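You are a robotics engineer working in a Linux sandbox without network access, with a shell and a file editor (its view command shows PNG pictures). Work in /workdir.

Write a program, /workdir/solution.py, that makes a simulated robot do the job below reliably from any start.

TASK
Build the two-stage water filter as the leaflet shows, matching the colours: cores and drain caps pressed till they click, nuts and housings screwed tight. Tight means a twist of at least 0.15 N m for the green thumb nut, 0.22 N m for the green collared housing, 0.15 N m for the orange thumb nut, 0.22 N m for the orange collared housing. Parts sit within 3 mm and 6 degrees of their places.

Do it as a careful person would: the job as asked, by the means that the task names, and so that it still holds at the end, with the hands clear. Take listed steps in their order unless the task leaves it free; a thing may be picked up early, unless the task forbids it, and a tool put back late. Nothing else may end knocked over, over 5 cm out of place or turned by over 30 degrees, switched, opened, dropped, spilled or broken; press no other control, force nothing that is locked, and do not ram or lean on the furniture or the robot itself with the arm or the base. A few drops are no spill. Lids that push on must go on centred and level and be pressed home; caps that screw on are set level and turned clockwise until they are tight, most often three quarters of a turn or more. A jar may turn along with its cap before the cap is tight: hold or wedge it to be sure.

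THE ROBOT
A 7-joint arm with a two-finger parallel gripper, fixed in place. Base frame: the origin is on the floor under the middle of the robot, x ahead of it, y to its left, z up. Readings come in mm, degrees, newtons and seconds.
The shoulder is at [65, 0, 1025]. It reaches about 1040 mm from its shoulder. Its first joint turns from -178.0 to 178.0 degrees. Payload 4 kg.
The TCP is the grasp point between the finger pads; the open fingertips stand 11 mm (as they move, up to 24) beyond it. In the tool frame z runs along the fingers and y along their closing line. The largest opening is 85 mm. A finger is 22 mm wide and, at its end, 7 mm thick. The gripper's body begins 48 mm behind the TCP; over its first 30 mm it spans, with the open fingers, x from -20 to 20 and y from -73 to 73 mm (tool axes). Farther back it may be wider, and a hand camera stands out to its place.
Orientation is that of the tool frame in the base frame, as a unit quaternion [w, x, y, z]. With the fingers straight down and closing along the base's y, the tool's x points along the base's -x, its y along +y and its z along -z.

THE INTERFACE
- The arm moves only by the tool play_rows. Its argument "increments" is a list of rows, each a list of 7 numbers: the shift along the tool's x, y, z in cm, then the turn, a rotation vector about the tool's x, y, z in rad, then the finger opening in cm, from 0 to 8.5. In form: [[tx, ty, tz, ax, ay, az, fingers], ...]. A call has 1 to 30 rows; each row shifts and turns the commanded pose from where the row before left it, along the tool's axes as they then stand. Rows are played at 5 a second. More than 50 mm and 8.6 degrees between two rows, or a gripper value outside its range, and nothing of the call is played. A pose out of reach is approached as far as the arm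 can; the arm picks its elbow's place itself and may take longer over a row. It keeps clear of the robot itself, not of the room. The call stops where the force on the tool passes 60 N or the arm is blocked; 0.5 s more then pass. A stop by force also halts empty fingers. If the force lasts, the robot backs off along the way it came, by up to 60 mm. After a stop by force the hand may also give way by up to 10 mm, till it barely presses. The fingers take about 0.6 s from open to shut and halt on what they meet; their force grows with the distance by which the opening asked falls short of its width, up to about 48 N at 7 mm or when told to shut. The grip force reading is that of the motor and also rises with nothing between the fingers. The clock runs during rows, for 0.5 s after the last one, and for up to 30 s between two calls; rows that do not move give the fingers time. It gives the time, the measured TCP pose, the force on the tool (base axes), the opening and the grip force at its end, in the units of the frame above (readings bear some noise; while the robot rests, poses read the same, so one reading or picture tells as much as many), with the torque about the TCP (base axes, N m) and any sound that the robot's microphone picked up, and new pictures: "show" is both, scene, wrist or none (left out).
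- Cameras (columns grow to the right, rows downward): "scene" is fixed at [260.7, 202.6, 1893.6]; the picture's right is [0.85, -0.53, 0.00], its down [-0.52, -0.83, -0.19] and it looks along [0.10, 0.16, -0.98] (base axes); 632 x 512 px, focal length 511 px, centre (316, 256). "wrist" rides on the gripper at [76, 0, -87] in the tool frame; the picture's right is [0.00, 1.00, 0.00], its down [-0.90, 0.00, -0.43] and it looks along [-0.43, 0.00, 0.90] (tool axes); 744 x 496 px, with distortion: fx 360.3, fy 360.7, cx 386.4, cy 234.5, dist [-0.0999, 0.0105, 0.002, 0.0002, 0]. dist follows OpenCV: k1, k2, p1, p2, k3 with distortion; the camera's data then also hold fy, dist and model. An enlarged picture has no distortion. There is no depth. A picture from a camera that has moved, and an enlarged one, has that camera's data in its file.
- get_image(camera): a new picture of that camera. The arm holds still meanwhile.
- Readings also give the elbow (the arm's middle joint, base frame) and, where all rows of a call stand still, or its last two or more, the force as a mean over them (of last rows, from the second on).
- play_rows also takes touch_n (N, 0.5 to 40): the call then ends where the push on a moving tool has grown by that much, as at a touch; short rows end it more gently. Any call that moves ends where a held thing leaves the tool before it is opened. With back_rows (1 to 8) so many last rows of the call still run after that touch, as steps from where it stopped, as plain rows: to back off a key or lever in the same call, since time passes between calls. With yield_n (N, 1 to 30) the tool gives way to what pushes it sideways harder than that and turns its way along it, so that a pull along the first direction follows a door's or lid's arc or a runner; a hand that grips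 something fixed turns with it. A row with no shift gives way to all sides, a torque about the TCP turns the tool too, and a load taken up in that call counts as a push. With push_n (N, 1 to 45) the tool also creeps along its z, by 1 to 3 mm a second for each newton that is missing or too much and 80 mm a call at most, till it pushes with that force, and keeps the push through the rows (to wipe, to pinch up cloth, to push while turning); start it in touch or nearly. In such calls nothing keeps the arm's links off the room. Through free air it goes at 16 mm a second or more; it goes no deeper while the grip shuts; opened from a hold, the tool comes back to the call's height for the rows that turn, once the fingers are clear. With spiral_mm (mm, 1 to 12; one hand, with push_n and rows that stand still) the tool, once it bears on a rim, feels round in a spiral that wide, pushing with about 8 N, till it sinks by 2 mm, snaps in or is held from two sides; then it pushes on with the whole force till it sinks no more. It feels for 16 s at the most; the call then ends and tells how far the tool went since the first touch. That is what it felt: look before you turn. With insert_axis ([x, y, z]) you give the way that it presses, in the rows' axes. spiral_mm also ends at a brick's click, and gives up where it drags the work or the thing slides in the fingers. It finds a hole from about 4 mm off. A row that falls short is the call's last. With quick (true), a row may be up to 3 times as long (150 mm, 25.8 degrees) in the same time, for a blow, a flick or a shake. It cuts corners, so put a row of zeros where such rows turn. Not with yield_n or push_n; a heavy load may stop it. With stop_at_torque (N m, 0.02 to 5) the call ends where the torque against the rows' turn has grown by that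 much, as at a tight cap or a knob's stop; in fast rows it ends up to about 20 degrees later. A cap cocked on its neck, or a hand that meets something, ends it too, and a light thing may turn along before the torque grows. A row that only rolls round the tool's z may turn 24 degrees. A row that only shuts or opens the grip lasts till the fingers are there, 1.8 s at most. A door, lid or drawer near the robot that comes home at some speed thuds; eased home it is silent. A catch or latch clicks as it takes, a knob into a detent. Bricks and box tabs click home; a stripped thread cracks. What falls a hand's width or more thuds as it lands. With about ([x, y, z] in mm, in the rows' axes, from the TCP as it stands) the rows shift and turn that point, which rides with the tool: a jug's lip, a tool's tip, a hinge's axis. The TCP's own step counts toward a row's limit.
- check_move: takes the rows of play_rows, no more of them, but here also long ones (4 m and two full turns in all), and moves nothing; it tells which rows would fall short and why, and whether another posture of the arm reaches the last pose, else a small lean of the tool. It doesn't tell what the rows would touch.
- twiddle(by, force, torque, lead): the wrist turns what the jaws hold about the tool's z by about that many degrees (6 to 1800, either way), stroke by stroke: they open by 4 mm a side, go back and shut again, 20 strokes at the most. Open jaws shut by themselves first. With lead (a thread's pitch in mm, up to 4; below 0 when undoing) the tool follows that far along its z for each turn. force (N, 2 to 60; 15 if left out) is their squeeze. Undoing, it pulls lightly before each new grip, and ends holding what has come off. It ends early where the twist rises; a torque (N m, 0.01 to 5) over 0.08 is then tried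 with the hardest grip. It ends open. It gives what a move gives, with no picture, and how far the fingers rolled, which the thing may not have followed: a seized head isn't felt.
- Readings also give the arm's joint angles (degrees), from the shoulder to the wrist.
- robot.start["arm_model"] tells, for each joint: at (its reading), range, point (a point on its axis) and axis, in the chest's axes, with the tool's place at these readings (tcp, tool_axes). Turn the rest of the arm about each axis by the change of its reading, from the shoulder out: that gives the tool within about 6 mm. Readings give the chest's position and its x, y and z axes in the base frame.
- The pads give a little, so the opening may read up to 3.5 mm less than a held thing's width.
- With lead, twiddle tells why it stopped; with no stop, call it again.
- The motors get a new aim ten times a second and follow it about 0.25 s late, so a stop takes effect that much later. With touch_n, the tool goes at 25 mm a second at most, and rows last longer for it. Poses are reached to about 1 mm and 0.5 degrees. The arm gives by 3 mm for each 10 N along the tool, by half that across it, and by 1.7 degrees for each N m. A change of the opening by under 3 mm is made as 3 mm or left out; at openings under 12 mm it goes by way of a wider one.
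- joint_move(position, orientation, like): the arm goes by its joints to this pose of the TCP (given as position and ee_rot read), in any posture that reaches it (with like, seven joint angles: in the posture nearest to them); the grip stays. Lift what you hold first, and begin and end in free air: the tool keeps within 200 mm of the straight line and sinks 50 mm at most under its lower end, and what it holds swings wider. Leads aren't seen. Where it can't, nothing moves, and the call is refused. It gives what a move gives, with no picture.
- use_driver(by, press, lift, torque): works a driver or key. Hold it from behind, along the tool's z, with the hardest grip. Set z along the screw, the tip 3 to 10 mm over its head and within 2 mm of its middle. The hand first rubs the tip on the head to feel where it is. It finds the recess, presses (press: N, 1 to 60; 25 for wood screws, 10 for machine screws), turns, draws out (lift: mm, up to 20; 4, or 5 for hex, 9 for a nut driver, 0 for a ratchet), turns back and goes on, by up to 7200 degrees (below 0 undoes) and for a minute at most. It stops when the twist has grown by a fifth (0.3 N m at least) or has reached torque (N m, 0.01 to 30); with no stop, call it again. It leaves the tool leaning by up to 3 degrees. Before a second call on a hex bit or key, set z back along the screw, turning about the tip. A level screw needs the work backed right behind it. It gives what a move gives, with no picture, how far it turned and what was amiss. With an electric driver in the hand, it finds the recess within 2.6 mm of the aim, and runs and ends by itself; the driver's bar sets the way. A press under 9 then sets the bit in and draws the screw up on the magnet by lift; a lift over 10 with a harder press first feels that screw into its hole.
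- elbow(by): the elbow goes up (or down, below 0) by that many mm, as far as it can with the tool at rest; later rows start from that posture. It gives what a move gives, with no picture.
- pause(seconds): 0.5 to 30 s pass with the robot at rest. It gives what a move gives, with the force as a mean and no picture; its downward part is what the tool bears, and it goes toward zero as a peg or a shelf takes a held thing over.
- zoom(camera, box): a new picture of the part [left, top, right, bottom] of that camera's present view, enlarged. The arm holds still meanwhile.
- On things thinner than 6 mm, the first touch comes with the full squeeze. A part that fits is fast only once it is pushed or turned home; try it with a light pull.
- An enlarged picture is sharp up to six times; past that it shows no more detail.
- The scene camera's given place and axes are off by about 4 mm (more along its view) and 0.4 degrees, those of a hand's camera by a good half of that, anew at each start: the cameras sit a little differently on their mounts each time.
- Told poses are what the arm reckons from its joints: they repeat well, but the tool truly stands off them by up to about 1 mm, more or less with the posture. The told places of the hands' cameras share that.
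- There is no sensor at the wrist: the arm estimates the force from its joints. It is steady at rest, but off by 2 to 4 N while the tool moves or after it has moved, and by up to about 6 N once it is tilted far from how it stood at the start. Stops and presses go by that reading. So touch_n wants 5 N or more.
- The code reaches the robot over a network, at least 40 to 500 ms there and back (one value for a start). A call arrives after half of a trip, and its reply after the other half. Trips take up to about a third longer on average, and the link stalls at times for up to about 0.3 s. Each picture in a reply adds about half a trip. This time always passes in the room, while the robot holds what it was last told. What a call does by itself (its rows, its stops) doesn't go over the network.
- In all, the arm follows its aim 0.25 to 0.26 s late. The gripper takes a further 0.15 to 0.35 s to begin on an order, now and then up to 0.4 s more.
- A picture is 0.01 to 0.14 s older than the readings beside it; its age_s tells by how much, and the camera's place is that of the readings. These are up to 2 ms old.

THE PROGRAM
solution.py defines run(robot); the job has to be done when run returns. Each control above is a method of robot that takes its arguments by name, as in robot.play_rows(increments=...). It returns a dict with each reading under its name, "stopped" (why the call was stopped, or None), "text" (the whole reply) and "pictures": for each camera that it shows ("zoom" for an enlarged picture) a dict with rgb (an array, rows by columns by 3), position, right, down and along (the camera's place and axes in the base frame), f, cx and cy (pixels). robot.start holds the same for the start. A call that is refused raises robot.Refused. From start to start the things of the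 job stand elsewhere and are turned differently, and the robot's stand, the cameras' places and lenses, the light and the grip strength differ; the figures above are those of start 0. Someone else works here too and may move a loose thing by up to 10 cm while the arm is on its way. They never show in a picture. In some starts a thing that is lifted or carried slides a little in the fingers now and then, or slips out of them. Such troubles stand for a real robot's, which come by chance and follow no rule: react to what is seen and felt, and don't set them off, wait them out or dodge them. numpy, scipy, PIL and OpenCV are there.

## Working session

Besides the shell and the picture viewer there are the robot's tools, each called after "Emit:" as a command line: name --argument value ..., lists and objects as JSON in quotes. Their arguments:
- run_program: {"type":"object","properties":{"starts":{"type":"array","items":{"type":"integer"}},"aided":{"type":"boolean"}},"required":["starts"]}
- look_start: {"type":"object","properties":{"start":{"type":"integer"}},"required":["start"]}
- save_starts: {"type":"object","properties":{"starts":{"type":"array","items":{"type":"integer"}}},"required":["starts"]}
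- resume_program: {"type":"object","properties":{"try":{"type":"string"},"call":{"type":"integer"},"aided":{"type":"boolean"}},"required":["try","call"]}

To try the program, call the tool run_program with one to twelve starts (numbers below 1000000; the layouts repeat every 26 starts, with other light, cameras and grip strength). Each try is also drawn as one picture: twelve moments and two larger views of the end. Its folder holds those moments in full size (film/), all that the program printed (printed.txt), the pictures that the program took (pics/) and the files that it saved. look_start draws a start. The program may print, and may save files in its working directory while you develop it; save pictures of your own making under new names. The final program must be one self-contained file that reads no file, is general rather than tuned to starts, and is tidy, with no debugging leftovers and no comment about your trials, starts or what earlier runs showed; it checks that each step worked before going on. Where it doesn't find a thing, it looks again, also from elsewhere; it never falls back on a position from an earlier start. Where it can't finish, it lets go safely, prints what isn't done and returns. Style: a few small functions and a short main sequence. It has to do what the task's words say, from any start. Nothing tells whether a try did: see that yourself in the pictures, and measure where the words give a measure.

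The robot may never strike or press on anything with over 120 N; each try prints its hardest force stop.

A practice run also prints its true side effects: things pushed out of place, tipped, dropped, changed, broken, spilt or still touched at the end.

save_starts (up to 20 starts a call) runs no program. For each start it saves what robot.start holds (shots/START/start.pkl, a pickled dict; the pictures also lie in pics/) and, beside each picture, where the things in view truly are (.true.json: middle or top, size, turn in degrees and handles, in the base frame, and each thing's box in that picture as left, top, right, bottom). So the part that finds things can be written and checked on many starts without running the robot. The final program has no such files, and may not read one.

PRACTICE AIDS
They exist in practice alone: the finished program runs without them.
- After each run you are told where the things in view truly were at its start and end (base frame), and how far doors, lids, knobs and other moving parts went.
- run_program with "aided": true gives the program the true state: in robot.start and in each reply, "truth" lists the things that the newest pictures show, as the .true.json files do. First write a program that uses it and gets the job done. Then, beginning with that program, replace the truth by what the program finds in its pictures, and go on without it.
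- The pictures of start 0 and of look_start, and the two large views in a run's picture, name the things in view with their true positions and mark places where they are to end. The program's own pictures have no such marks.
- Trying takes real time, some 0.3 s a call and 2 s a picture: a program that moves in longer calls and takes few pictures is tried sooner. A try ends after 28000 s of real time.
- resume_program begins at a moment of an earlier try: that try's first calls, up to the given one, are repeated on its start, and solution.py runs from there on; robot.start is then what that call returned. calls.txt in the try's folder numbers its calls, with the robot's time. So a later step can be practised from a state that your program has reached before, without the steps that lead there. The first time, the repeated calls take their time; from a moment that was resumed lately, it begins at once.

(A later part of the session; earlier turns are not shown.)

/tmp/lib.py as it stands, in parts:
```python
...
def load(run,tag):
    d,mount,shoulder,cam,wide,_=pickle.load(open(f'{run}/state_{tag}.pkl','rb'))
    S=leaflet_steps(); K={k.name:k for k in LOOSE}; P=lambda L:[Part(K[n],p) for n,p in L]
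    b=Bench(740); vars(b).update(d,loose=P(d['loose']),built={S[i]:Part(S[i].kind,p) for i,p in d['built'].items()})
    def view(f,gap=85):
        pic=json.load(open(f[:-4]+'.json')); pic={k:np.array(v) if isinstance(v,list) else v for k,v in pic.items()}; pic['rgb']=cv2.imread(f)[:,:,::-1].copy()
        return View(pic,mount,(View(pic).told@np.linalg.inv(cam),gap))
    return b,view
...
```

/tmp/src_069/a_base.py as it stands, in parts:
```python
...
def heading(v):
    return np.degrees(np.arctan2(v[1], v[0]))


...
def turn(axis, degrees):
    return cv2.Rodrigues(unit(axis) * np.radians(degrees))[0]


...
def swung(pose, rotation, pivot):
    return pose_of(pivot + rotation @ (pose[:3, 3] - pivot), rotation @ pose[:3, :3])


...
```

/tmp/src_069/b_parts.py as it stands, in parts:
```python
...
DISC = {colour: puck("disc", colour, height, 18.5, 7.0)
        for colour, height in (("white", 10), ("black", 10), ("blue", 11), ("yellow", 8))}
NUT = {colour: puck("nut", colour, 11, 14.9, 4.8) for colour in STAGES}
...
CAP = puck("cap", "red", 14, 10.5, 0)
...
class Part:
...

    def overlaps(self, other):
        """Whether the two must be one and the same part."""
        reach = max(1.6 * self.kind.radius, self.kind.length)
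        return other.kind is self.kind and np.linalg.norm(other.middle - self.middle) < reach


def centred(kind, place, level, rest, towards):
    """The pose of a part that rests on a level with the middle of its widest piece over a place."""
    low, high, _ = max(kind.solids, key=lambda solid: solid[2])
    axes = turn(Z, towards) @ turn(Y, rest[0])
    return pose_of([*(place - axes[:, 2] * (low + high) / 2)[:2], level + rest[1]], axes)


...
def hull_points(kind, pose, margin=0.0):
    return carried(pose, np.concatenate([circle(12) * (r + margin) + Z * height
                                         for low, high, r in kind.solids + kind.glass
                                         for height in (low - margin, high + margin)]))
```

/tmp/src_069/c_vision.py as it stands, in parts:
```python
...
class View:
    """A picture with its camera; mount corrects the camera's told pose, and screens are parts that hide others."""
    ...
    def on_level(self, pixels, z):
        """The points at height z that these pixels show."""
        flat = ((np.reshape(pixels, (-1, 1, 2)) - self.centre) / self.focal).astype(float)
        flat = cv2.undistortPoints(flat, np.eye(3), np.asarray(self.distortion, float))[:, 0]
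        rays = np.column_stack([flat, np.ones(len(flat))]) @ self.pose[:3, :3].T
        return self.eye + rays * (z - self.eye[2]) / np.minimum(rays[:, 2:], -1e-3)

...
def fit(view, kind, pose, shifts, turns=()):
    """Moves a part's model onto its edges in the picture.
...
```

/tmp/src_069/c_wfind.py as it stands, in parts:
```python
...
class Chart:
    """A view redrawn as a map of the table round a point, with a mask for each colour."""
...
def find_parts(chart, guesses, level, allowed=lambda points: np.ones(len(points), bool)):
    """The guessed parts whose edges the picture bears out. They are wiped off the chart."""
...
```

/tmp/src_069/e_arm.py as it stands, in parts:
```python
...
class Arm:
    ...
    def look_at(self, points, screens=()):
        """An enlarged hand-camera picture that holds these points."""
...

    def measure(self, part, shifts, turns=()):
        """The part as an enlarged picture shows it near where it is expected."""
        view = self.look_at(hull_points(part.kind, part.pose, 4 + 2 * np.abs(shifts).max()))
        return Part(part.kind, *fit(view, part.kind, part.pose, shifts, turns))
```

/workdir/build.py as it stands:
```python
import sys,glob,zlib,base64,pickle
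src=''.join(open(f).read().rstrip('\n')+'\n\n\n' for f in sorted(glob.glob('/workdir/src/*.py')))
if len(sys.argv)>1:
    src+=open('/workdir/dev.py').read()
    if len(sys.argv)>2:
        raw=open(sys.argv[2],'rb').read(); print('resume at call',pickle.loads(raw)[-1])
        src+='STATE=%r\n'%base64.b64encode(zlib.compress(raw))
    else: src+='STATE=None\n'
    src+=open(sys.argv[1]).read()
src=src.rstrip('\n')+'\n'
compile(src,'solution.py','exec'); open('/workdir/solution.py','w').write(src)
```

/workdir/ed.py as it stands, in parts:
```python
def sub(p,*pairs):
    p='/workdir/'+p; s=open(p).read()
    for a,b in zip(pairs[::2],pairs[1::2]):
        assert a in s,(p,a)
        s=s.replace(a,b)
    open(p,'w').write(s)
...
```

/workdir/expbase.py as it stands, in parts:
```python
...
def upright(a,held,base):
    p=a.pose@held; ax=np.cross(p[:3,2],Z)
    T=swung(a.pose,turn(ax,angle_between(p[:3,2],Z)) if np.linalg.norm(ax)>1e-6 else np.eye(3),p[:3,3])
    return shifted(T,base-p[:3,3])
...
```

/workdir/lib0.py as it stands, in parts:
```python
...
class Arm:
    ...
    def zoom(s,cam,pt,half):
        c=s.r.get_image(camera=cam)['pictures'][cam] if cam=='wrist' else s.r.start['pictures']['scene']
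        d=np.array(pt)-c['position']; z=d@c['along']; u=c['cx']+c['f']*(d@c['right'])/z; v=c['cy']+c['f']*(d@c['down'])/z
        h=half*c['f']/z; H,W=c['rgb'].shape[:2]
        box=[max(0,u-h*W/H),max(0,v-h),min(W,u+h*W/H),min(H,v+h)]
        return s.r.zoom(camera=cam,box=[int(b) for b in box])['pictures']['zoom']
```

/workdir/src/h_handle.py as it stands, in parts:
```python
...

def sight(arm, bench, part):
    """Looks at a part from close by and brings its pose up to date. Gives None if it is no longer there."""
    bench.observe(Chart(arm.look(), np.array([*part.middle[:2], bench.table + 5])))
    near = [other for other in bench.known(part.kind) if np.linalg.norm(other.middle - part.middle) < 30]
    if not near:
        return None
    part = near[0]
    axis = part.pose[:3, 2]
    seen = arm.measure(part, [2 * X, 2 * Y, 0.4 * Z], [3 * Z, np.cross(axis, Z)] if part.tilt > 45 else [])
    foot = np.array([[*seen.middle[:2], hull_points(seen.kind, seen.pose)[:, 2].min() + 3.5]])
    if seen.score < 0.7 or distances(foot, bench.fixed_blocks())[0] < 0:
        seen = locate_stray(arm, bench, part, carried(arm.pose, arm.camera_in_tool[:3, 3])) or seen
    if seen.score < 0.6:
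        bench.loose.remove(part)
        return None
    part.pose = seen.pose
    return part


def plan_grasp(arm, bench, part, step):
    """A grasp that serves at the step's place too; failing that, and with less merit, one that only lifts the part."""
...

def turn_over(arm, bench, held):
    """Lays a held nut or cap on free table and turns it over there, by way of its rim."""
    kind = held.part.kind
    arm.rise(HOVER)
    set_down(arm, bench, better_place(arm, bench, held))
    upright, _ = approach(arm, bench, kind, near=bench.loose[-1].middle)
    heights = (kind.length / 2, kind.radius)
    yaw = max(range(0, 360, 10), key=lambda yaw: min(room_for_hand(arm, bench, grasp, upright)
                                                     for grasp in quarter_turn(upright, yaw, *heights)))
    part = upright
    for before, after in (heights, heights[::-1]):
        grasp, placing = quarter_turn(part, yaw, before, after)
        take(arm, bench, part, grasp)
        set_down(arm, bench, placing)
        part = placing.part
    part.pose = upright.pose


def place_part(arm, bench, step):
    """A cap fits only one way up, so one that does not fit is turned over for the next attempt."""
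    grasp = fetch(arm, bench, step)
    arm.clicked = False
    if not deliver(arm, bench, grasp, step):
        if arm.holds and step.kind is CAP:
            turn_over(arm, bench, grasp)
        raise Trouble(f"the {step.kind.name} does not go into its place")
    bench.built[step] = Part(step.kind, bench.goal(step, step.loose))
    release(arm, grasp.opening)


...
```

```bash
cd /workdir; cat > /tmp/capzoom.py <<'E'
exec(open('/tmp/lib.py').read())
from multiprocessing import Pool
cv2.setNumThreads(1)
def pic(f):
    p=json.load(open(f[:-4]+'.json')); p={k:np.array(v) if isinstance(v,list) else v for k,v in p.items()}; p['rgb']=cv2.imread(f)[:,:,::-1].copy(); return p
st=sorted(glob.glob('runs/068_start*/state_00.pkl'))[0]
cam=pickle.load(open(st,'rb'))[3]
def V(f):
    p=pic(f); return View(p,np.eye(4),(View(p).told@np.linalg.inv(cam),85))
def one(fz):
    f,z=fz; v,zv=V(f),V(z)
    if v.eye[2]-740>330: return None
    aim=zv.on_level(zv.size/2,747)[0]
    c=Chart(v,np.array([*aim[:2],745]))
    kinds=[CAP,*NUT.values(),*DISC.values()]
    P=find_parts(c,[(k,k.rests[0]) for k in kinds],740)+find_parts(c,[(CAP,CAP.rests[1])],740)
    P=[p for p in P if np.linalg.norm((p.middle-aim)[:2])<12]
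    if not P: return None
    part=P[0]; kind=part.kind
    def fitted(pose):
        turns=[3*Z,np.cross(pose[:3,2],Z)] if Part(kind,pose).tilt>45 else []
        return Part(kind,*fit(zv,kind,pose,[2*X,2*Y,.4*Z],turns))
    seen=fitted(part.pose); t=time.time()
    o=None
    if kind is CAP or seen.score<0.9:
        o=max((fitted(centred(kind,seen.middle,740,rest,tw)) for rest in kind.rests if abs(rest[0]-seen.tilt)>45 for tw in (range(0,180,15) if rest[0] else [0])),key=lambda p:p.score)
    return f,kind.name,round(seen.tilt),seen.score,o and (round(o.tilt),round(o.score,2),round(heading(o.pose[:3,2]))),round(time.time()-t,1)
if __name__=='__main__':
    J=[]
    for r in sorted(glob.glob('runs/069_start*')):
        for f in sorted(glob.glob(r+'/pics/*wrist.png'),key=lambda f:int(os.path.basename(f).split('_')[0])):
            z=f'{r}/pics/{int(os.path.basename(f).split("_")[0])+1:03d}_zoom.png'
            if os.path.exists(z): J.append((f,z))
    print(len(J))
    with Pool(2) as P: R=[r for r in P.map(one,J,chunksize=4) if r]
    for r in R:
        if r[4]: print(r[0][9:],r[1],r[2],'%.2f'%r[3],'other',r[4],r[5])
    print(len(R))
E
time timeout 570 python3 /tmp/capzoom.py | sed 's/np.float64//' | tail -90
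```

```text
273
start194/pics/423_wrist.png yellow disc 0 0.88 other (89, (0.49), 114) 1.6
start194/pics/606_wrist.png red cap 0 1.00 other (90, (0.63), 167) 1.2
start194/pics/624_wrist.png red cap 0 1.00 other (90, (0.61), 30) 1.1
start194/pics/651_wrist.png red cap 0 0.58 other (89, (0.94), 84) 1.2
start194/pics/663_wrist.png red cap 91 0.94 other (0, (0.5), 0) 0.1
start194/pics/687_wrist.png red cap 0 0.62 other (88, (0.94), 21) 1.2
start194/pics/717_wrist.png red cap 89 0.93 other (0, (0.79), 0) 0.1
start194/pics/732_wrist.png red cap 0 0.79 other (89, (0.94), 12) 1.3
start194/pics/746_wrist.png red cap 0 0.83 other (89, (0.94), 11) 1.0
start196/pics/632_wrist.png red cap 0 0.99 other (91, (0.6), 124) 1.4
start196/pics/663_wrist.png red cap 0 1.00 other (90, (0.59), 160) 1.3
start198/pics/615_wrist.png red cap 0 1.00 other (89, (0.66), 4) 1.2
start198/pics/643_wrist.png red cap 0 1.00 other (90, (0.66), 73) 1.1
start202/pics/644_wrist.png red cap 0 1.00 other (90, (0.75), 149) 1.1
start202/pics/671_wrist.png red cap 0 1.00 other (91, (0.73), 121) 1.0
start204/pics/615_wrist.png red cap 0 1.00 other (90, (0.76), 120) 1.1
start204/pics/641_wrist.png red cap 0 1.00 other (89, (0.84), 105) 1.2
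start205/pics/614_wrist.png red cap 0 1.00 other (90, (0.57), 165) 1.3
start205/pics/644_wrist.png red cap 0 1.00 other (91, (0.61), 161) 1.0
start207/pics/613_wrist.png red cap 0 1.00 other (91, (0.66), 163) 1.2
start207/pics/642_wrist.png red cap 0 1.00 other (90, (0.7), 14) 1.2
start208/pics/586_wrist.png red cap 0 1.00 other (89, (0.62), 118) 1.0
start208/pics/614_wrist.png red cap 0 1.00 other (90, (0.58), 25) 1.4
start211/pics/619_wrist.png red cap 0 1.00 other (90, (0.54), 150) 1.3
start211/pics/648_wrist.png red cap 0 1.00 other (91, (0.62), 153) 1.3
start213/pics/609_wrist.png red cap 0 1.00 other (91, (0.68), 60) 1.2
start213/pics/635_wrist.png red cap 0 1.00 other (91, (0.67), 62) 1.1
start218/pics/623_wrist.png red cap 0 0.96 other (90, (0.61), 120) 1.0
start218/pics/651_wrist.png red cap 0 1.00 other (90, (0.55), 76) 1.2
start219/pics/244_wrist.png white disc 0 0.72 other (88, (0.34), 107) 1.4
start219/pics/265_wrist.png yellow disc 0 0.82 other (90, (0.36), 17) 1.7
start219/pics/279_wrist.png yellow disc 0 0.88 other (91, (0.38), 106) 1.8
start219/pics/300_wrist.png black disc 0 0.78 other (90, (0.34), 164) 1.6
start219/pics/318_wrist.png blue disc 0 0.82 other (91, (0.33), 163) 1.8
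start219/pics/336_wrist.png white disc 0 0.80 other (90, (0.35), 164) 1.3
start219/pics/356_wrist.png blue disc 0 0.86 other (89, (0.35), 49) 1.7
start219/pics/374_wrist.png black disc 0 0.81 other (89, (0.37), 106) 1.4
start219/pics/393_wrist.png blue disc 0 0.83 other (90, (0.33), 163) 1.6
start219/pics/412_wrist.png white disc 0 0.77 other (91, (0.33), 149) 1.4
start219/pics/438_wrist.png yellow disc 0 0.80 other (89, (0.4), 45) 1.7
start219/pics/456_wrist.png green nut 0 0.84 other (90, (0.39), 13) 1.1
start219/pics/499_wrist.png orange nut 0 0.89 other (90, (0.42), 152) 1.5
start219/pics/606_wrist.png red cap 0 1.00 other (89, (0.54), 73) 1.4
start219/pics/634_wrist.png red cap 0 0.93 other (90, (0.66), 162) 1.3
182
real	2m32.833s
user	4m55.131s
sys	0m6.838s
```

```bash
cd /workdir; grep -n "\.measure(" src/*.py; python3 - <<'E'
from ed import *
sub('src/h_handle.py','''def sight(arm, bench, part):
''','''def inspect(arm, bench, part):
    """A loose part as an enlarged picture shows it. A cap looks much the same on its side, so both ways are tried."""
    kind, view = part.kind, arm.look_at(hull_points(part.kind, part.pose, 8))

    def fitted(pose):
        turns = [3 * Z, np.cross(pose[:3, 2], Z)] if Part(kind, pose).tilt > 45 else []
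        return Part(kind, *fit(view, kind, pose, [2 * X, 2 * Y, 0.4 * Z], turns))

    seen = fitted(part.pose)
    if kind is not CAP or seen.score > 0.9:
        return seen
    others = [centred(kind, seen.middle, bench.table, rest, towards)
              for rest in kind.rests for towards in (range(0, 180, 15) if rest[0] else [0])]
    return max([seen, *map(fitted, others)], key=lambda other: other.score)


def sight(arm, bench, part):
''','''    axis = part.pose[:3, 2]
    seen = arm.measure(part, [2 * X, 2 * Y, 0.4 * Z], [3 * Z, np.cross(axis, Z)] if part.tilt > 45 else [])
''','''    seen = inspect(arm, bench, part)
''')
E
grep -n "\.measure(" src/*.py; diff -r src /tmp/src_069
```

```text
src/h_handle.py:26:    seen = arm.measure(part, [2 * X, 2 * Y, 0.4 * Z], [3 * Z, np.cross(axis, Z)] if part.tilt > 45 else [])
diff -r src/h_handle.py /tmp/src_069/h_handle.py
18,33d17
< def inspect(arm, bench, part):
<     """A loose part as an enlarged picture shows it. A cap looks much the same on its side, so both ways are tried."""
<     kind, view = part.kind, arm.look_at(hull_points(part.kind, part.pose, 8))
< 
<     def fitted(pose):
<         turns = [3 * Z, np.cross(pose[:3, 2], Z)] if Part(kind, pose).tilt > 45 else []
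<         return Part(kind, *fit(view, kind, pose, [2 * X, 2 * Y, 0.4 * Z], turns))
< 
<     seen = fitted(part.pose)
<     if kind is not CAP or seen.score > 0.9:
<         return seen
<     others = [centred(kind, seen.middle, bench.table, rest, towards)
<               for rest in kind.rests for towards in (range(0, 180, 15) if rest[0] else [0])]
<     return max([seen, *map(fitted, others)], key=lambda other: other.score)
< 
< 
41c25,26
<     seen = inspect(arm, bench, part)
---
>     axis = part.pose[:3, 2]
>     seen = arm.measure(part, [2 * X, 2 * Y, 0.4 * Z], [3 * Z, np.cross(axis, Z)] if part.tilt > 45 else [])
```

```bash
cd /workdir; python3 - <<'E'
from ed import *
sub('src/h_handle.py','def inspect(','def examine(','seen = inspect(','seen = examine(')
sub('src/e_arm.py','''
    def measure(self, part, shifts, turns=()):
        """The part as an enlarged picture shows it near where it is expected."""
        view = self.look_at(hull_points(part.kind, part.pose, 4 + 2 * np.abs(shifts).max()))
        return Part(part.kind, *fit(view, part.kind, part.pose, shifts, turns))
''','')
E
grep -n "measure\b" src/*.py; sed -n 148,170p src/e_arm.py; : > exp.py; python3 build.py exp.py; python3 -m pyflakes solution.py 2>/dev/null | head
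```

```text
    def look(self):
        return View(self.robot.get_image(camera="wrist")["pictures"]["wrist"], self.mount, (self.pose, self.gap))

    def look_at(self, points, screens=()):
        """An enlarged hand-camera picture that holds these points."""
        told = self.pose @ self.camera_in_tool
        lens = View({**self.wide, "position": told[:3, 3], "right": told[:3, 0], "down": told[:3, 1],
                     "along": told[:3, 2]}, self.mount)
        pixels = lens.project(points)
        half = lens.size / 2 * np.clip((np.ptp(pixels, axis=0) * 1.06 / lens.size).max(), 1 / 6, 0.9)
        middle = np.clip((pixels.min(axis=0) + pixels.max(axis=0)) / 2, half, lens.size - half)
        box = [int(v) for v in (*(middle - half), *(middle + half))]
        picture = self.robot.zoom(camera="wrist", box=box)["pictures"]["zoom"]
        return View(picture, self.mount, (self.pose, self.gap), screens)
```

Emit:
run_program --starts '[194]'

```text
start 194: the program ran to its end; ended at 1822 s after 571 calls; force stops 0; side effects: none; picture: runs/070_start194/film.png
truly, at the start (base frame, mm): housing seal middle [687.0, 259.0, 760.0], turned -69.0 degrees; white felt pad middle [408.0, 663.0, 745.0], turned 66.0 degrees; black carbon disc middle [184.0, 636.0, 745.0], turned -84.0 degrees; white felt pad middle [456.0, 574.0, 745.0], turned -26.0 degrees; black carbon disc middle [115.0, 601.0, 745.0], turned -25.0 degrees; white felt pad middle [309.0, 308.0, 745.0], turned -90.0 degrees; housing seal middle [720.0, 173.0, 760.0], turned -69.0 degrees; yellow strainer disc middle [508.0, 512.0, 744.0], turned -22.0 degrees; blue softener ring middle [291.0, 470.0, 746.0], turned 126.0 degrees; blue softener ring middle [223.0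, 522.0, 746.0], turned -96.0 degrees; blue softener ring middle [192.0, 409.0, 746.0], turned -78.0 degrees; yellow strainer disc middle [377.0, 483.0, 744.0], turned 26.0 degrees; green core tube middle [577.0, 453.0, 752.0], turned 168.0 degrees; green thumb nut middle [393.0, 265.0, 745.0], turned 99.0 degrees; green collared housing middle [747.0, -28.0, 768.0], turned -173.0 degrees; red drain cap middle [568.0, 105.0, 747.0], turned -85.0 degrees
truly, at the end (base frame, mm): housing seal middle [522.0, 306.0, 786.0], turned -71.0 degrees; white felt pad middle [446.0, 381.0, 848.0], turned 65.0 degrees; black carbon disc middle [447.0, 381.0, 818.0], turned -85.0 degrees; white felt pad middle [448.0, 381.0, 828.0], turned -28.0 degrees; black carbon disc middle [447.0, 380.0, 838.0], turned -31.0 degrees; white felt pad middle [447.0, 381.0, 808.0], turned -92.0 degrees; housing seal middle [448.0, 381.0, 786.0], turned -70.0 degrees; yellow strainer disc middle [521.0, 305.0, 807.0], turned -30.0 degrees; blue softener ring middle [521.0, 305.0, 817.0], turned 125.0 degrees; blue softener ring middle [522.0, 306.0, 839.0], turned -97.0 degrees; blue softener ring middle [521.0, 305.0, 828.0], turned -78.0 degrees; yellow strainer disc middle [522.0, 305.0, 849.0], turned 25.0 degrees; green core tube middle [447.0, 380.0, 827.0], turned 133.0 degrees; green thumb nut middle [447.0, 380.0, 858.0], turned 7.0 degrees; green collared housing middle [447.0, 380.0, 837.0], turned 123.0 degrees; red drain cap middle [522.0, 305.0, 884.0], turned -85.0 degrees
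The filter is built.
```

```bash
cd /workdir; python3 - <<'E'
import glob,os,pickle
run='runs/069_start194'
calls=[l.split() for l in open(run+'/calls.txt')]
print(calls[:3])
zc=[int(c[0]) for c in calls if c[-1]=='zoom']
Fs=sorted(glob.glob(run+'/pics/*zoom.png'),key=lambda f:int(os.path.basename(f).split('_')[0]))
m={os.path.basename(f):c for c,f in zip(zc,Fs)}
for k,v in m.items():
    if 600<int(k.split('_')[0])<760: print(k,v)
d=pickle.load(open('runs/070_start194/state_19.pkl','rb'))[0]
print([(n,p[:3,3].round()) for n,p in d['loose']],len(d['built']))
E
sed -n 585,625p runs/069_start194/calls.txt; ls runs/070_start194/*.pkl | tail -3
```

```text
[['1', '1.1', 's', 'play_rows'], ['2', '9.2', 's', 'joint_move'], ['3', '9.7', 's', 'get_image']]
604_zoom.png 542
607_zoom.png 545
620_zoom.png 557
625_zoom.png 562
632_zoom.png 569
641_zoom.png 578
649_zoom.png 586
652_zoom.png 589
653_zoom.png 590
661_zoom.png 597
664_zoom.png 600
677_zoom.png 613
688_zoom.png 624
697_zoom.png 633
715_zoom.png 650
718_zoom.png 653
730_zoom.png 665
733_zoom.png 668
744_zoom.png 679
747_zoom.png 682
755_zoom.png 689
[('red cap', array([566., 106., 740.]))] 19
585 1897.5 s play_rows
586 1897.9 s zoom
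587 1903.3 s play_rows
588 1903.7 s get_image
589 1905.0 s zoom
590 1905.6 s zoom
591 1914.9 s play_rows
592 1916.2 s play_rows
593 1917.9 s play_rows
594 1919.8 s play_rows
595 1924.8 s joint_move
596 1928.3 s play_rows
597 1928.7 s zoom
598 1933.0 s play_rows
599 1933.3 s get_image
600 1935.0 s zoom
601 1940.8 s play_rows
602 1942.1 s play_rows
603 1944.9 s play_rows
604 1946.6 s play_rows
605 1948.8 s play_rows
606 1950.8 s play_rows
607 1952.2 s play_rows
608 1953.7 s play_rows
609 1955.3 s play_rows
610 1956.6 s play_rows
611 1959.4 s joint_move
612 1963.9 s play_rows
613 1964.2 s zoom
614 1968.5 s play_rows
615 1968.9 s get_image
616 1972.6 s play_rows
617 1972.9 s get_image
618 1977.0 s play_rows
619 1977.4 s get_image
620 1981.6 s play_rows
621 1982.1 s get_image
622 1988.3 s play_rows
623 1988.7 s get_image
624 1989.8 s zoom
625 1993.2 s play_rows
runs/070_start194/state_17.pkl
runs/070_start194/state_18.pkl
runs/070_start194/state_19.pkl
```

```bash
cd /workdir; python3 - <<'E'
import pickle,numpy as np
s=list(pickle.load(open('runs/070_start194/state_19.pkl','rb')))
p=s[0]['loose'][0][1].copy(); p[:2,3]=(722,120); s[0]['loose']=[('red cap',p)]; s[-1]=586
pickle.dump(tuple(s),open('/tmp/s586.pkl','wb'))
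s[0]['loose']=[]; s[-1]=613
pickle.dump(tuple(s),open('/tmp/s613.pkl','wb'))
E
python3 build.py exp.py /tmp/s586.pkl
```

```text
resume at call 586
```

Emit:
resume_program --try "069_start194" --call 586

```text
start 194: the program ran to its end; ended at 2163 s after 91 calls; force stops 0; side effects: none; picture: runs/071_start194/film.png
truly, at the start (base frame, mm): housing seal middle [687.0, 259.0, 760.0], turned -69.0 degrees; white felt pad middle [408.0, 663.0, 745.0], turned 66.0 degrees; black carbon disc middle [184.0, 636.0, 745.0], turned -84.0 degrees; white felt pad middle [456.0, 574.0, 745.0], turned -26.0 degrees; black carbon disc middle [115.0, 601.0, 745.0], turned -25.0 degrees; white felt pad middle [309.0, 308.0, 745.0], turned -90.0 degrees; housing seal middle [720.0, 173.0, 760.0], turned -69.0 degrees; yellow strainer disc middle [508.0, 512.0, 744.0], turned -22.0 degrees; blue softener ring middle [291.0, 470.0, 746.0], turned 126.0 degrees; blue softener ring middle [223.0, 522.0, 746.0], turned -96.0 degrees; blue softener ring middle [192.0, 409.0, 746.0], turned -78.0 degrees; yellow strainer disc middle [377.0, 483.0, 744.0], turned 26.0 degrees; green core tube middle [577.0, 453.0, 752.0], turned 168.0 degrees; green thumb nut middle [393.0, 265.0, 745.0], turned 99.0 degrees; green collared housing middle [747.0, -28.0, 768.0], turned -173.0 degrees; red drain cap middle [568.0, 105.0, 747.0], turned -85.0 degrees
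truly, at the end (base frame, mm): housing seal middle [522.0, 306.0, 786.0], turned -76.0 degrees; white felt pad middle [447.0, 380.0, 848.0], turned 65.0 degrees; black carbon disc middle [446.0, 381.0, 818.0], turned -86.0 degrees; white felt pad middle [448.0, 380.0, 828.0], turned -30.0 degrees; black carbon disc middle [447.0, 380.0, 838.0], turned -26.0 degrees; white felt pad middle [447.0, 380.0, 808.0], turned -91.0 degrees; housing seal middle [447.0, 381.0, 786.0], turned -66.0 degrees; yellow strainer disc middle [522.0, 305.0, 807.0], turned -23.0 degrees; blue softener ring middle [522.0, 305.0, 817.0], turned 125.0 degrees; blue softener ring middle [522.0, 306.0, 828.0], turned -96.0 degrees; blue softener ring middle [523.0, 306.0, 839.0], turned -75.0 degrees; yellow strainer disc middle [523.0, 306.0, 849.0], turned 26.0 degrees; green core tube middle [447.0, 380.0, 827.0], turned 134.0 degrees; green thumb nut middle [447.0, 380.0, 858.0], turned -5.0 degrees; green collared housing middle [447.0, 380.0, 837.0], turned 118.0 degrees; red drain cap middle [447.0, 380.0, 884.0], turned -88.0 degrees
Trouble with the red cap of the orange stage: the fingers missed the red cap.
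```

```bash
cd /workdir; cut -c1-230 runs/071_start194/log.txt | head -150
```

```text
== saved 19 call 586 t None
## step 19 the red cap of the orange stage
 > approach red cap
    587 play 18  t 1903.0 [717.8, 128.5, 841.4] F [-1.2, -0.6, -0.5] gap 85.2 0.0 q [ 20  60  20  47 -11  74 -78]  
      fit 1 red cap [720.2 123.7 740.1] tilt 0.0 moved [0.5 2.7 0.2] 0.0deg share 0.66
      fit 2 red cap [719.9 126.2 740.1] tilt 0.0 moved [-0.2  2.6  0.1] 0.0deg share 0.63
      fit 3 red cap [715.5 123.1 749.9] tilt 89.8 moved [ 2.4 -0.6 -0.1] 6.3deg share 0.59
      fit 4 red cap [713.5 124.7 750. ] tilt 90.0 moved [0.1 2.9 0. ] 6.0deg share 0.55
      fit 5 red cap [712.8 122.8 750.2] tilt 89.8 moved [-1.3  2.6  0.3] 0.5deg share 0.62
      fit 6 red cap [713.3 120.1 750.1] tilt 90.4 moved [-1.9  1.4  0.1] 1.6deg share 0.59
      fit 7 red cap [715.7 115.7 749.9] tilt 89.6 moved [-0.9 -1.9 -0. ] 6.5deg share 0.69
      fit 8 red cap [718.6 114.2 750. ] tilt 90.2 moved [ 0.3 -2.7  0.1] 8.2deg share 0.98
      fit 9 red cap [718.7 114.2 749.9] tilt 89.9 moved [-1.5 -2.4 -0.1] 6.3deg share 0.98
      fit 10 red cap [718.8 114.2 750. ] tilt 89.7 moved [-3.2 -2.7  0. ] 20.4deg share 1.00
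      fit 11 red cap [718.8 119.4 750.2] tilt 90.2 moved [-4.9  1.8  0.2] 0.3deg share 0.58
      fit 12 red cap [723.2 119.5 749.9] tilt 90.1 moved [-1.9  0.8 -0. ] 3.1deg share 0.62
      fit 13 red cap [725.4 120.5 750. ] tilt 90.5 moved [-0.9  0.3 -0. ] 4.2deg share 0.56
      fit 14 red cap [724.6 121.9 749.9] tilt 89.5 moved [-2.3  0.  -0.1] 2.1deg share 0.65
 < approach merit 0.8 ylr [264.6 -36.   -0. ] held [ 6.5  0.  17. ] cpu 2.3
 > take
    590 play 15  t 1910.2 [718.3, 108.4, 813.5] F [0.5, 0.7, 2.7] gap 32.4 0.1 q [ -6  62   1  58 -41  67 -70]  
    591 play 2  t 1911.5 [718.3, 108.5, 813.5] F [0.5, 0.8, 2.6] gap 32.4 0.1 q [ -6  62   1  58 -41  67 -70]  
    592 play 2  t 1912.8 [717.6, 109.1, 812.7] F [-0.2, 0.3, 2.7] gap 32.4 0.0 q [ -6  62   1  58 -41  67 -70]  
    593 play 10 {'touch_n': 8} t 1915.6 [717.4, 109.6, 767.7] F [1.0, -0.1, 3.1] gap 32.4 0.0 q [ -6  66   0  58 -42  64 -67]  
    594 play 2  t 1917.3 [717.4, 109.4, 768.3] F [0.8, -0.1, 3.6] gap 21.6 48.6 q [ -6  66   0  58 -42  64 -67]  
    595 play 6 {'touch_n': 20} t 1919.3 [717.6, 109.1, 792.7] F [0.3, 0.5, 0.8] gap 21.6 49.4 q [ -6  64   1  58 -41  66 -69]  
 < take merit 0.8 ylr [264.5 -36.1  -0.2] held [ 6.8 -1.  17.7] cpu 0.0
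 > set_down
    596 play 30  t 1926.3 [301.3, 329.4, 943.0] F [-1.9, 0.1, -1.1] gap 21.6 49.3 q [ 50  46 -28  73  27 102   9]  
    597 play 16  t 1930.3 [208.3, 479.5, 792.4] F [-0.9, -1.2, 1.4] gap 21.6 48.7 q [ 73  58 -35  86  62  78  28]  
    598 play 9 {'touch_n': 6} t 1933.0 [209.2, 479.3, 768.2] F [-1.7, -1.0, 3.1] gap 21.6 48.8 q [ 73  61 -35  86  64  77  26]  
    599 play 17 {'touch_n': 6} t 1934.7 [209.0, 479.3, 768.2] F [-1.8, -1.0, 1.5] gap 21.6 48.2 q [ 73  61 -35  86  64  77  26] stopped in row 4: TOUCH 
    600 play 2  t 1936.4 [209.1, 479.4, 768.2] F [-1.5, -0.7, 0.8] gap 32.4 0.2 q [ 73  61 -35  86  64  77  26]  
    601 play 4  t 1938.1 [209.0, 479.3, 838.0] F [-1.4, -0.5, 0.6] gap 32.4 0.0 q [ 72  54 -37  86  60  82  32]  
 > approach red cap
    602 play 24  t 1944.5 [272.8, 457.1, 826.2] F [-1.6, -0.5, 0.3] gap 85.2 0.1 q [ 15  72 -69  81  31  66  85]  
      fit 15 red cap [215.4 474.6 739.9] tilt 0.0 moved [-2.6  0.5 -0. ] 0.0deg share 0.77
      fit 16 red cap [215.2 474.6 739.9] tilt 0.0 moved [-0.2  0.  -0.1] 0.0deg share 0.77
      fit 17 red cap [211.3 476.9 750. ] tilt 90.8 moved [2.9 2.3 0. ] 16.3deg share 0.94
      fit 18 red cap [208.7 474.8 749.9] tilt 90.0 moved [ 0.1  2.  -0.1] 4.5deg share 0.64
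      fit 19 red cap [207.7 471.3 750.2] tilt 91.0 moved [-1.6  0.2  0.2] 3.8deg share 0.54
      fit 20 red cap [212.7 469.4 750. ] tilt 89.7 moved [ 2.3 -0.3  0. ] 0.6deg share 0.57
      fit 21 red cap [208.5 467.2 749.9] tilt 90.0 moved [-3.4 -1.3 -0. ] 4.7deg share 0.46
      fit 22 red cap [208.9 466.2 749.8] tilt 90.2 moved [-4.6 -1.7 -0.2] 4.6deg share 0.52
      fit 23 red cap [218.  470.3 750. ] tilt 90.3 moved [2.6 2.6 0. ] 2.6deg share 0.52
      fit 24 red cap [218.3 469.3 750. ] tilt 90.1 moved [1.1 1.4 0. ] 0.3deg share 0.60
      fit 25 red cap [218.7 470.1 749.8] tilt 89.3 moved [-0.1  1.6 -0.2] 0.9deg share 0.64
      fit 26 red cap [220.2 469.9 749.8] tilt 89.9 moved [-0.1  0.2 -0.1] 1.5deg share 0.54
      fit 27 red cap [224.3 471.7 749.9] tilt 89.2 moved [ 2.9  0.6 -0. ] 9.0deg share 0.93
      fit 28 red cap [224.3 471.8 749.6] tilt 89.0 moved [ 2.2 -1.  -0.4] 4.9deg share 0.94
 < approach merit 5.4 ylr [163.7  36.   -0. ] held [ 6.5 -0.  26.4] cpu 1.4
 > take
    605 play 7  t 1949.5 [231.6, 470.5, 812.4] F [0.2, 0.2, -1.1] gap 31.5 0.1 q [ 19  72 -68  84  31  62  83]  
    606 play 2  t 1950.8 [231.6, 470.4, 812.3] F [0.2, 0.1, -1.1] gap 31.5 0.0 q [ 19  72 -68  84  31  62  83]  
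    607 play 10 {'touch_n': 8} t 1953.8 [231.6, 470.9, 767.4] F [0.2, 0.9, 0.0] gap 31.5 0.0 q [ 20  77 -66  84  34  59  84]  
    608 play 2  t 1955.5 [231.6, 470.7, 767.4] F [0.2, 0.8, 0.0] gap 21.6 48.3 q [ 20  77 -66  84  34  59  84]  
    609 play 6 {'touch_n': 20} t 1957.5 [231.9, 470.9, 793.1] F [-0.7, 0.3, -1.7] gap 21.6 48.1 q [ 19  74 -68  84  33  61  83]  
 < take merit 5.4 ylr [163.8  35.8   0. ] held [ 7.1  0.3 26.6] cpu 0.0
 > deliver
    610 play 26  t 1963.8 [514.4, 321.2, 928.4] F [-1.6, -0.2, -1.3] gap 21.6 48.3 q [ 51  64 -18  47  56 110  46]  
 > in_hand
      fit 29 red cap [521.2 303.7 908.6] tilt 1.5 moved [ 0.5 -1.   1.3] 1.3deg share 1.00
      fit 30 red cap [521.6 302.6 908.8] tilt 2.4 moved [ 0.8 -2.1  1.4] 2.2deg share 1.00
      fit 31 red cap [521.7 301.6 908.8] tilt 2.4 moved [ 1.  -3.1  1.4] 2.2deg share 1.00
 < in_hand merit 5.4 ylr [109.8 -54.9  -0.2] held [ 5.4  0.4 26.7] cpu 0.1
    612 play 2  t 1965.6 [515.1, 321.9, 912.3] F [-2.7, -1.0, -0.6] gap 21.6 48.7 q [ 50  66 -18  46  55 110  46]  
    613 play 2  t 1966.9 [514.5, 323.3, 911.1] F [-2.2, -0.9, -2.0] gap 21.6 49.2 q [ 50  66 -18  46  55 110  47]  
    614 play 2  t 1968.1 [515.7, 322.4, 911.3] F [-1.9, -1.2, -1.6] gap 21.6 48.7 q [ 50  66 -18  45  55 110  46]  
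    615 play 2  t 1969.4 [515.5, 322.5, 911.2] F [-1.6, -0.7, -1.0] gap 21.6 48.9 q [ 50  66 -18  46  55 110  47]  
    616 play 4 {'touch_n': 7} t 1971.0 [515.4, 322.8, 906.7] F [-2.4, 0.0, 1.0] gap 21.6 48.6 q [ 50  67 -18  46  55 110  46] stopped in row 4: TOUCH 
    617 play 9 {'push_n': 10, 'spiral_mm': 4} t 1988.5 [515.3, 322.1, 906.8] F [-1.9, -1.1, 7.1] gap 21.6 48.8 q [ 51  66 -16  46  54 109  46]  
         
    618 play 9 {'push_n': 10, 'spiral_mm': 4} t 2005.6 [515.0, 321.6, 906.8] F [-1.0, -1.5, 6.3] gap 21.6 48.8 q [ 51  66 -15  46  53 109  47]  
         
    619 play 9 {'push_n': 10, 'spiral_mm': 4} t 2022.6 [515.0, 320.8, 906.7] F [-3.2, -1.6, 6.3] gap 21.6 48.5 q [ 52  66 -14  46  52 108  47]  
         
 > turn_over
    620 play 5  t 2024.5 [515.0, 321.3, 972.1] F [-2.8, -0.1, -1.9] gap 21.6 49.2 q [ 52  62 -13  43  52 113  53]  
 > set_down
    621 play 23  t 2030.0 [232.6, 468.9, 788.2] F [-1.7, 0.7, -0.3] gap 21.6 48.8 q [ 22  68 -57  86  22  55  89]  
    622 play 8 {'touch_n': 6} t 2032.8 [232.4, 468.4, 767.7] F [-1.5, 0.8, 1.0] gap 21.6 48.8 q [ 22  70 -56  86  23  53  90] stopped in row 8: TOUCH 
    623 play 2  t 2034.3 [232.4, 468.5, 767.7] F [-1.4, 1.1, 0.4] gap 32.4 0.0 q [ 22  70 -56  86  23  53  90]  
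    624 play 4  t 2036.1 [233.3, 468.9, 837.3] F [-0.7, -0.5, -0.9] gap 32.4 0.0 q [ 21  64 -60  85  20  59  88]  
 > approach red cap
    625 play 7  t 2039.4 [272.4, 456.7, 826.9] F [-0.4, 0.4, -0.6] gap 85.2 0.1 q [ 18  67 -60  82  20  62  93]  
      fit 32 red cap [217.4 472.9 739.8] tilt 0.0 moved [-2.7  0.3 -0.2] 0.0deg share 0.76
      fit 33 red cap [217.5 472.9 739.9] tilt 0.0 moved [ 0. -0. -0.] 0.0deg share 0.72
      fit 34 red cap [211.4 474.6 750. ] tilt 90.2 moved [0.9 1.6 0. ] 0.5deg share 0.71
      fit 35 red cap [210.3 472.9 749.9] tilt 90.2 moved [-0.3  1.8 -0.1] 2.7deg share 0.63
      fit 36 red cap [210.1 469.4 750. ] tilt 91.0 moved [-1.3 -0.   0. ] 2.4deg share 0.57
      fit 37 red cap [214.4 467.8 750. ] tilt 90.5 moved [ 1.9 -0.2 -0. ] 0.7deg share 0.62
      fit 38 red cap [213.5 464.2 749.7] tilt 89.3 moved [-0.4 -2.6 -0.2] 7.2deg share 0.53
      fit 39 red cap [213.4 470.8 750. ] tilt 90.9 moved [-2.3  4.7  0. ] 4.2deg share 0.53
      fit 40 red cap [216.9 468.1 749.8] tilt 89.3 moved [-0.5  2.2 -0.1] 0.8deg share 0.51
      fit 41 red cap [219.4 468.6 749.8] tilt 90.0 moved [ 0.2  2.5 -0.1] 4.7deg share 0.60
      fit 42 red cap [220.5 468.3 749.9] tilt 90.2 moved [-0.4  1.4 -0.1] 2.7deg share 0.61
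      fit 43 red cap [222.4 467.7 750.1] tilt 90.6 moved [ 0.  -0.3  0.1] 1.1deg share 0.55
      fit 44 red cap [226.2 469.9 749.8] tilt 89.0 moved [ 2.7  0.5 -0.2] 9.0deg share 0.94
      fit 45 red cap [226.2 470.  749.7] tilt 88.8 moved [ 2.  -1.1 -0.3] 5.8deg share 0.94
 < approach merit 5.0 ylr [158.9 -36.   -0. ] held [-6.4  0.  26.6] cpu 1.4
 > take
    628 play 30  t 2049.4 [254.0, 612.6, 920.7] F [0.6, -0.6, 1.9] gap 34.8 0.1 q [114  44  43  95  14  22 -64]  
    629 play 12  t 2054.6 [203.4, 472.5, 814.1] F [-0.7, -1.0, 3.0] gap 34.8 0.1 q [ 105   49   10  100   50   52 -138]  
    630 play 2  t 2055.8 [203.2, 472.8, 814.1] F [-0.7, -1.3, 2.7] gap 34.8 0.1 q [ 105   49   10  100   50   52 -138]  
    631 play 10 {'touch_n': 8} t 2058.7 [203.3, 472.7, 769.3] F [-0.4, -0.4, 1.3] gap 34.8 0.1 q [ 106   54   11  100   52   48 -142]  
    632 play 2  t 2060.4 [203.1, 472.9, 769.5] F [-0.9, 0.1, 2.3] gap 21.9 49.2 q [ 106   54   11  100   52   48 -142]  
    633 play 6 {'touch_n': 20} t 2062.4 [202.8, 472.5, 793.5] F [-0.6, -0.1, 0.2] gap 21.9 49.0 q [ 106   51   10  100   51   50 -140]  
 < take merit 0.0 ylr [ 0.1 45.  -0. ] held [ 2.4  3.  30.3] cpu 0.1
 > set_down
    634 play 27  t 2068.8 [238.1, 473.2, 789.4] F [-1.8, 0.2, -1.4] gap 21.9 48.8 q [ 33  70 -39  66   0  77 -58]  
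    635 play 8 {'touch_n': 6} t 2071.2 [238.2, 472.8, 767.1] F [-0.5, 0.9, -0.9] gap 21.9 48.7 q [ 33  72 -38  65   0  76 -57]  
    636 play 17 {'touch_n': 6} t 2073.0 [238.4, 472.7, 767.0] F [-0.4, 0.9, -0.7] gap 21.9 48.7 q [ 33  73 -38  65   0  76 -57] stopped in row 5: TOUCH 
    637 play 2  t 2074.7 [238.4, 472.7, 767.0] F [-0.4, 0.9, -1.2] gap 35.1 0.0 q [ 33  72 -38  65   0  76 -57]  
    638 play 4  t 2076.3 [237.7, 472.0, 837.1] F [-1.1, 0.8, -2.1] gap 35.1 0.0 q [ 33  66 -39  66  -3  80 -59]  
 > take
    639 play 27  t 2082.6 [200.4, 472.8, 814.0] F [-1.5, -0.8, 2.4] gap 35.1 0.1 q [ 104   49    8  100   51   53 -139]  
    640 play 2  t 2083.9 [200.4, 472.8, 814.1] F [-1.6, -0.8, 2.3] gap 35.1 0.0 q [ 104   49    8  100   51   53 -139]  
    641 play 10 {'touch_n': 8} t 2086.8 [200.7, 473.5, 769.0] F [0.1, -0.6, 1.1] gap 35.1 0.0 q [ 105   54    9  100   53   49 -143]  
    642 play 2  t 2088.5 [200.9, 473.2, 768.9] F [-0.8, -1.5, 1.0] gap 0.0 35.5 q [ 105   54    9  100   53   49 -143]  
 ! take the fingers missed the red cap
 ! turn_over the fingers missed the red cap
 > free_hand
    643 play 2  t 2089.7 [200.9, 473.2, 768.9] F [-0.8, -1.5, 1.0] gap 0.0 35.3 q [ 105   54    9  100   53   49 -143]  
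    644 play 2  t 2091.3 [200.9, 473.2, 768.9] F [-0.8, -1.5, 1.0] gap 9.9 0.1 q [ 105   54    9  100   53   49 -143]  
    645 play 4  t 2093.0 [201.2, 473.5, 839.0] F [-1.2, 0.1, 0.7] gap 9.9 0.0 q [ 104   46    8  100   50   55 -136]  
    646 play 9  t 2095.7 [201.4, 473.8, 1030.7] F [-1.4, 0.7, 0.3] gap 9.9 0.0 q [  97   29   -4   89   47   78 -117]  
    647 join 0  t 2102.6 [201.3, 473.7, 1030.7] F [-1.9, 0.4, -0.1] gap 9.9 0.1 q [72 26 -1 75  1 79  0]  
 > take_stock
    648 play 18  t 2108.4 [521.8, 306.0, 936.4] F [-0.9, 0.8, 0.0] gap 85.2 0.1 q [35 38  3 72 -2 70 38]  
      loc 46 red cap [525.3 303.2 878.9] tilt 4.0 of 1 share 0.44
      loc 47 red cap [525.1 303.5 876.1] tilt 3.4 of 2 share 0.51
      loc 48 red cap [530.5 300.4 878.2] tilt 27.1 of 9 share 0.52
   stage None
 > approach red cap
    650 play 17  t 2114.1 [219.0, 473.0, 847.7] F [-1.2, 0.8, 0.7] gap 85.2 0.0 q [68 38 -5 92  4 50 16]  
      fit 49 red cap [238.2 474.5 740.2] tilt 0.0 moved [-0.   0.1  0.2] 0.0deg share 1.00
 < approach merit 5.9 ylr [90.  0. -0.] held [ 0.   0.  28.2] cpu 1.4
 > take
    653 play 7  t 2119.1 [237.9, 475.2, 812.9] F [-1.4, -0.5, 0.8] gap 32.4 0.0 q [66 42 -4 92  4 46 17]  
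    654 play 2  t 2120.3 [237.9, 475.3, 813.1] F [-1.4, -0.5, 0.8] gap 32.4 0.1 q [66 42 -4 92  4 46 17]  
    655 play 10 {'touch_n': 8} t 2123.2 [237.6, 474.9, 767.9] F [-0.9, -0.4, -0.8] gap 32.4 0.0 q [67 46 -4 94  5 40 17]  
    656 play 2  t 2124.8 [237.6, 475.0, 767.9] F [-0.9, -0.4, -0.4] gap 21.6 48.7 q [67 46 -4 94  5 40 17]  
    657 play 6 {'touch_n': 20} t 2126.9 [237.8, 475.0, 794.1] F [-0.9, -0.1, -0.4] gap 21.6 48.5 q [66 44 -5 93  4 44 17]  
 < take merit 5.9 ylr [89.9  0.2  0.1] held [-0.6  0.6 27.7] cpu 0.0
 > deliver
    658 play 20  t 2131.9 [521.1, 306.3, 932.4] F [-1.3, 0.1, -0.8] gap 21.6 48.8 q [32 38 -3 73  2 69 55]  
 > in_hand
      fit 50 red cap [520.8 305.8 904.7] tilt 0.2 moved [-0.9  0.1 -0. ] 0.3deg share 1.00
      fit 51 red cap [520.7 305.7 904.5] tilt 0.0 moved [-1.  -0.1 -0.3] 0.2deg share 1.00
      fit 52 red cap [520.8 305.7 904.4] tilt 0.2 moved [-0.9 -0.1 -0.3] 0.3deg share 1.00
```

View /workdir/runs/071_start194/film.png

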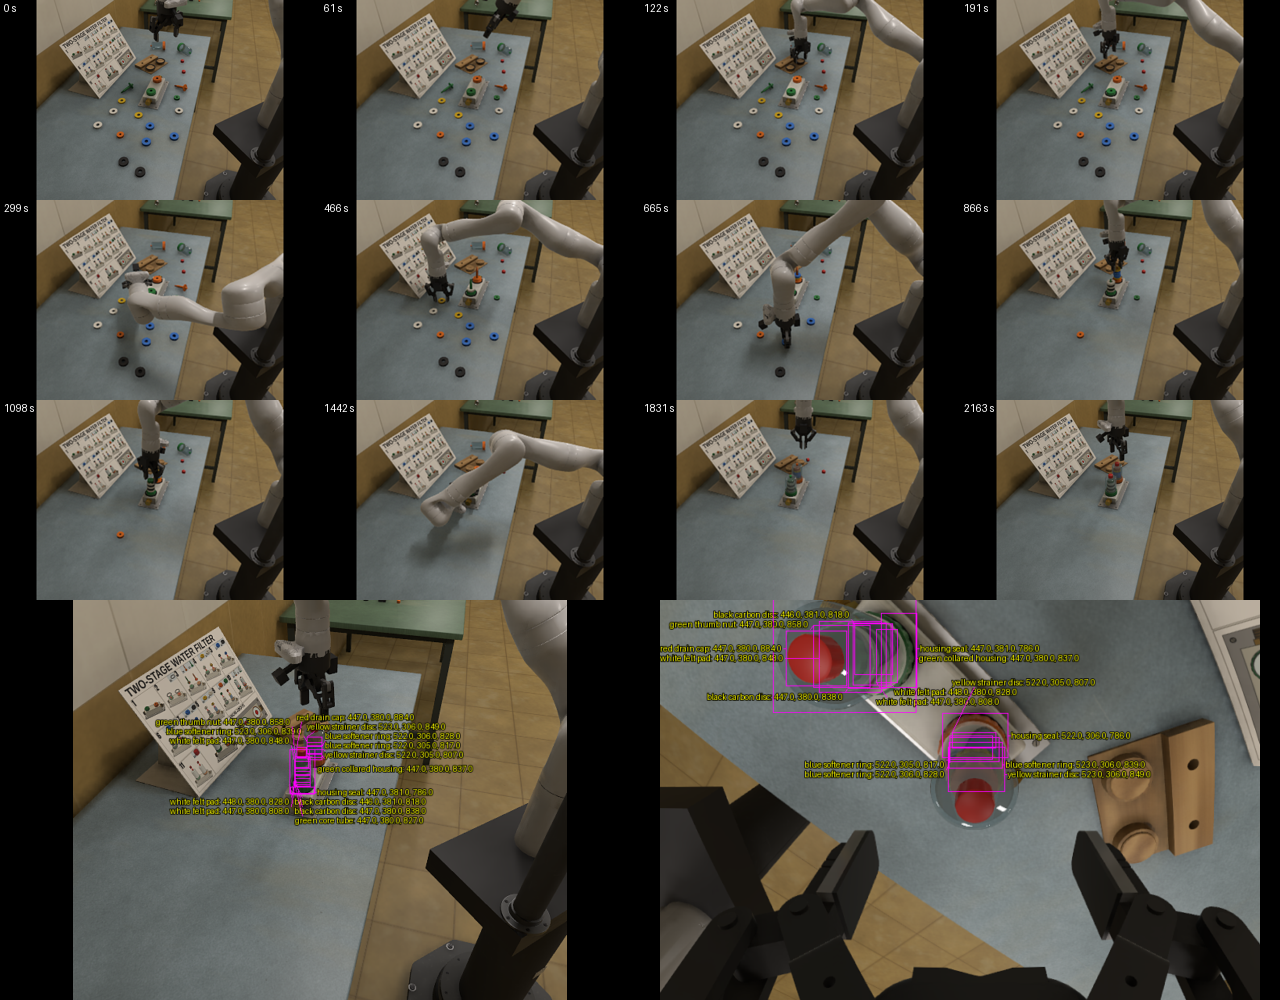

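```bash
cd /workdir; python3 - <<'E'
from ed import *
sub('src/b_parts.py','''    def overlaps(self, other):
''','''    def swap_ends(self):
        self.pose = swung(self.pose, turn(self.pose[:3, 0], 180), self.middle)

    def overlaps(self, other):
''')
sub('src/h_handle.py','''    """Looks at a part from close by and brings its pose up to date. Gives None if it is no longer there."""
''','''    """Looks at a part from close by and brings its pose up to date. Gives None if it is no longer there.

    The two ends of a lying cap look alike, so its top stays the end that it was taken to be.
    """
    axis = part.pose[:3, 2]
''','''    part.pose = seen.pose
    return part
''','''    part.pose = seen.pose
    if part.kind is CAP and part.pose[:3, 2] @ axis < -0.5:
        part.swap_ends()
    return part
''','''    """Lays a held nut or cap on free table and turns it over there, by way of its rim."""
''','''    """Lays a held nut or cap on free table and turns it over there, by way of its rim.

    One that lies on its side need only be taken by its other end next time.
    """
''','''    heights = (kind.length / 2, kind.radius)
''','''    if upright.tilt > 45:
        upright.swap_ends()
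        return
    heights = (kind.length / 2, kind.radius)
''')
s=open('src/h_handle.py').read()
a=s.index('def turn_over'); b=s.index('def place_part')
s=s[:a]+s[a:b].replace('upright','laid')+s[b:]
open('src/h_handle.py','w').write(s)
print(s[a:b])
E
grep -n "^def swung" -A5 src/a_base.py; python3 build.py exp.py /tmp/s586.pkl
```

```text
def turn_over(arm, bench, held):
    """Lays a held nut or cap on free table and turns it over there, by way of its rim.

    One that lies on its side need only be taken by its other end next time.
    """
    kind = held.part.kind
    arm.rise(HOVER)
    set_down(arm, bench, better_place(arm, bench, held))
    laid, _ = approach(arm, bench, kind, near=bench.loose[-1].middle)
    if laid.tilt > 45:
        laid.swap_ends()
        return
    heights = (kind.length / 2, kind.radius)
    yaw = max(range(0, 360, 10), key=lambda yaw: min(room_for_hand(arm, bench, grasp, laid)
                                                     for grasp in quarter_turn(laid, yaw, *heights)))
    part = laid
    for before, after in (heights, heights[::-1]):
        grasp, placing = quarter_turn(part, yaw, before, after)
        take(arm, bench, part, grasp)
        set_down(arm, bench, placing)
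        part = placing.part
    part.pose = laid.pose


def place_part(arm, b
61:def swung(pose, rotation, pivot):
62-    return pose_of(pivot + rotation @ (pose[:3, 3] - pivot), rotation @ pose[:3, :3])
63-
64-
65-def angle_apart(a, b):
66-    return np.degrees(np.arccos(np.clip((np.sum(a[:3, :3] * b[:3, :3]) - 1) / 2, -1, 1)))
resume at call 586
```

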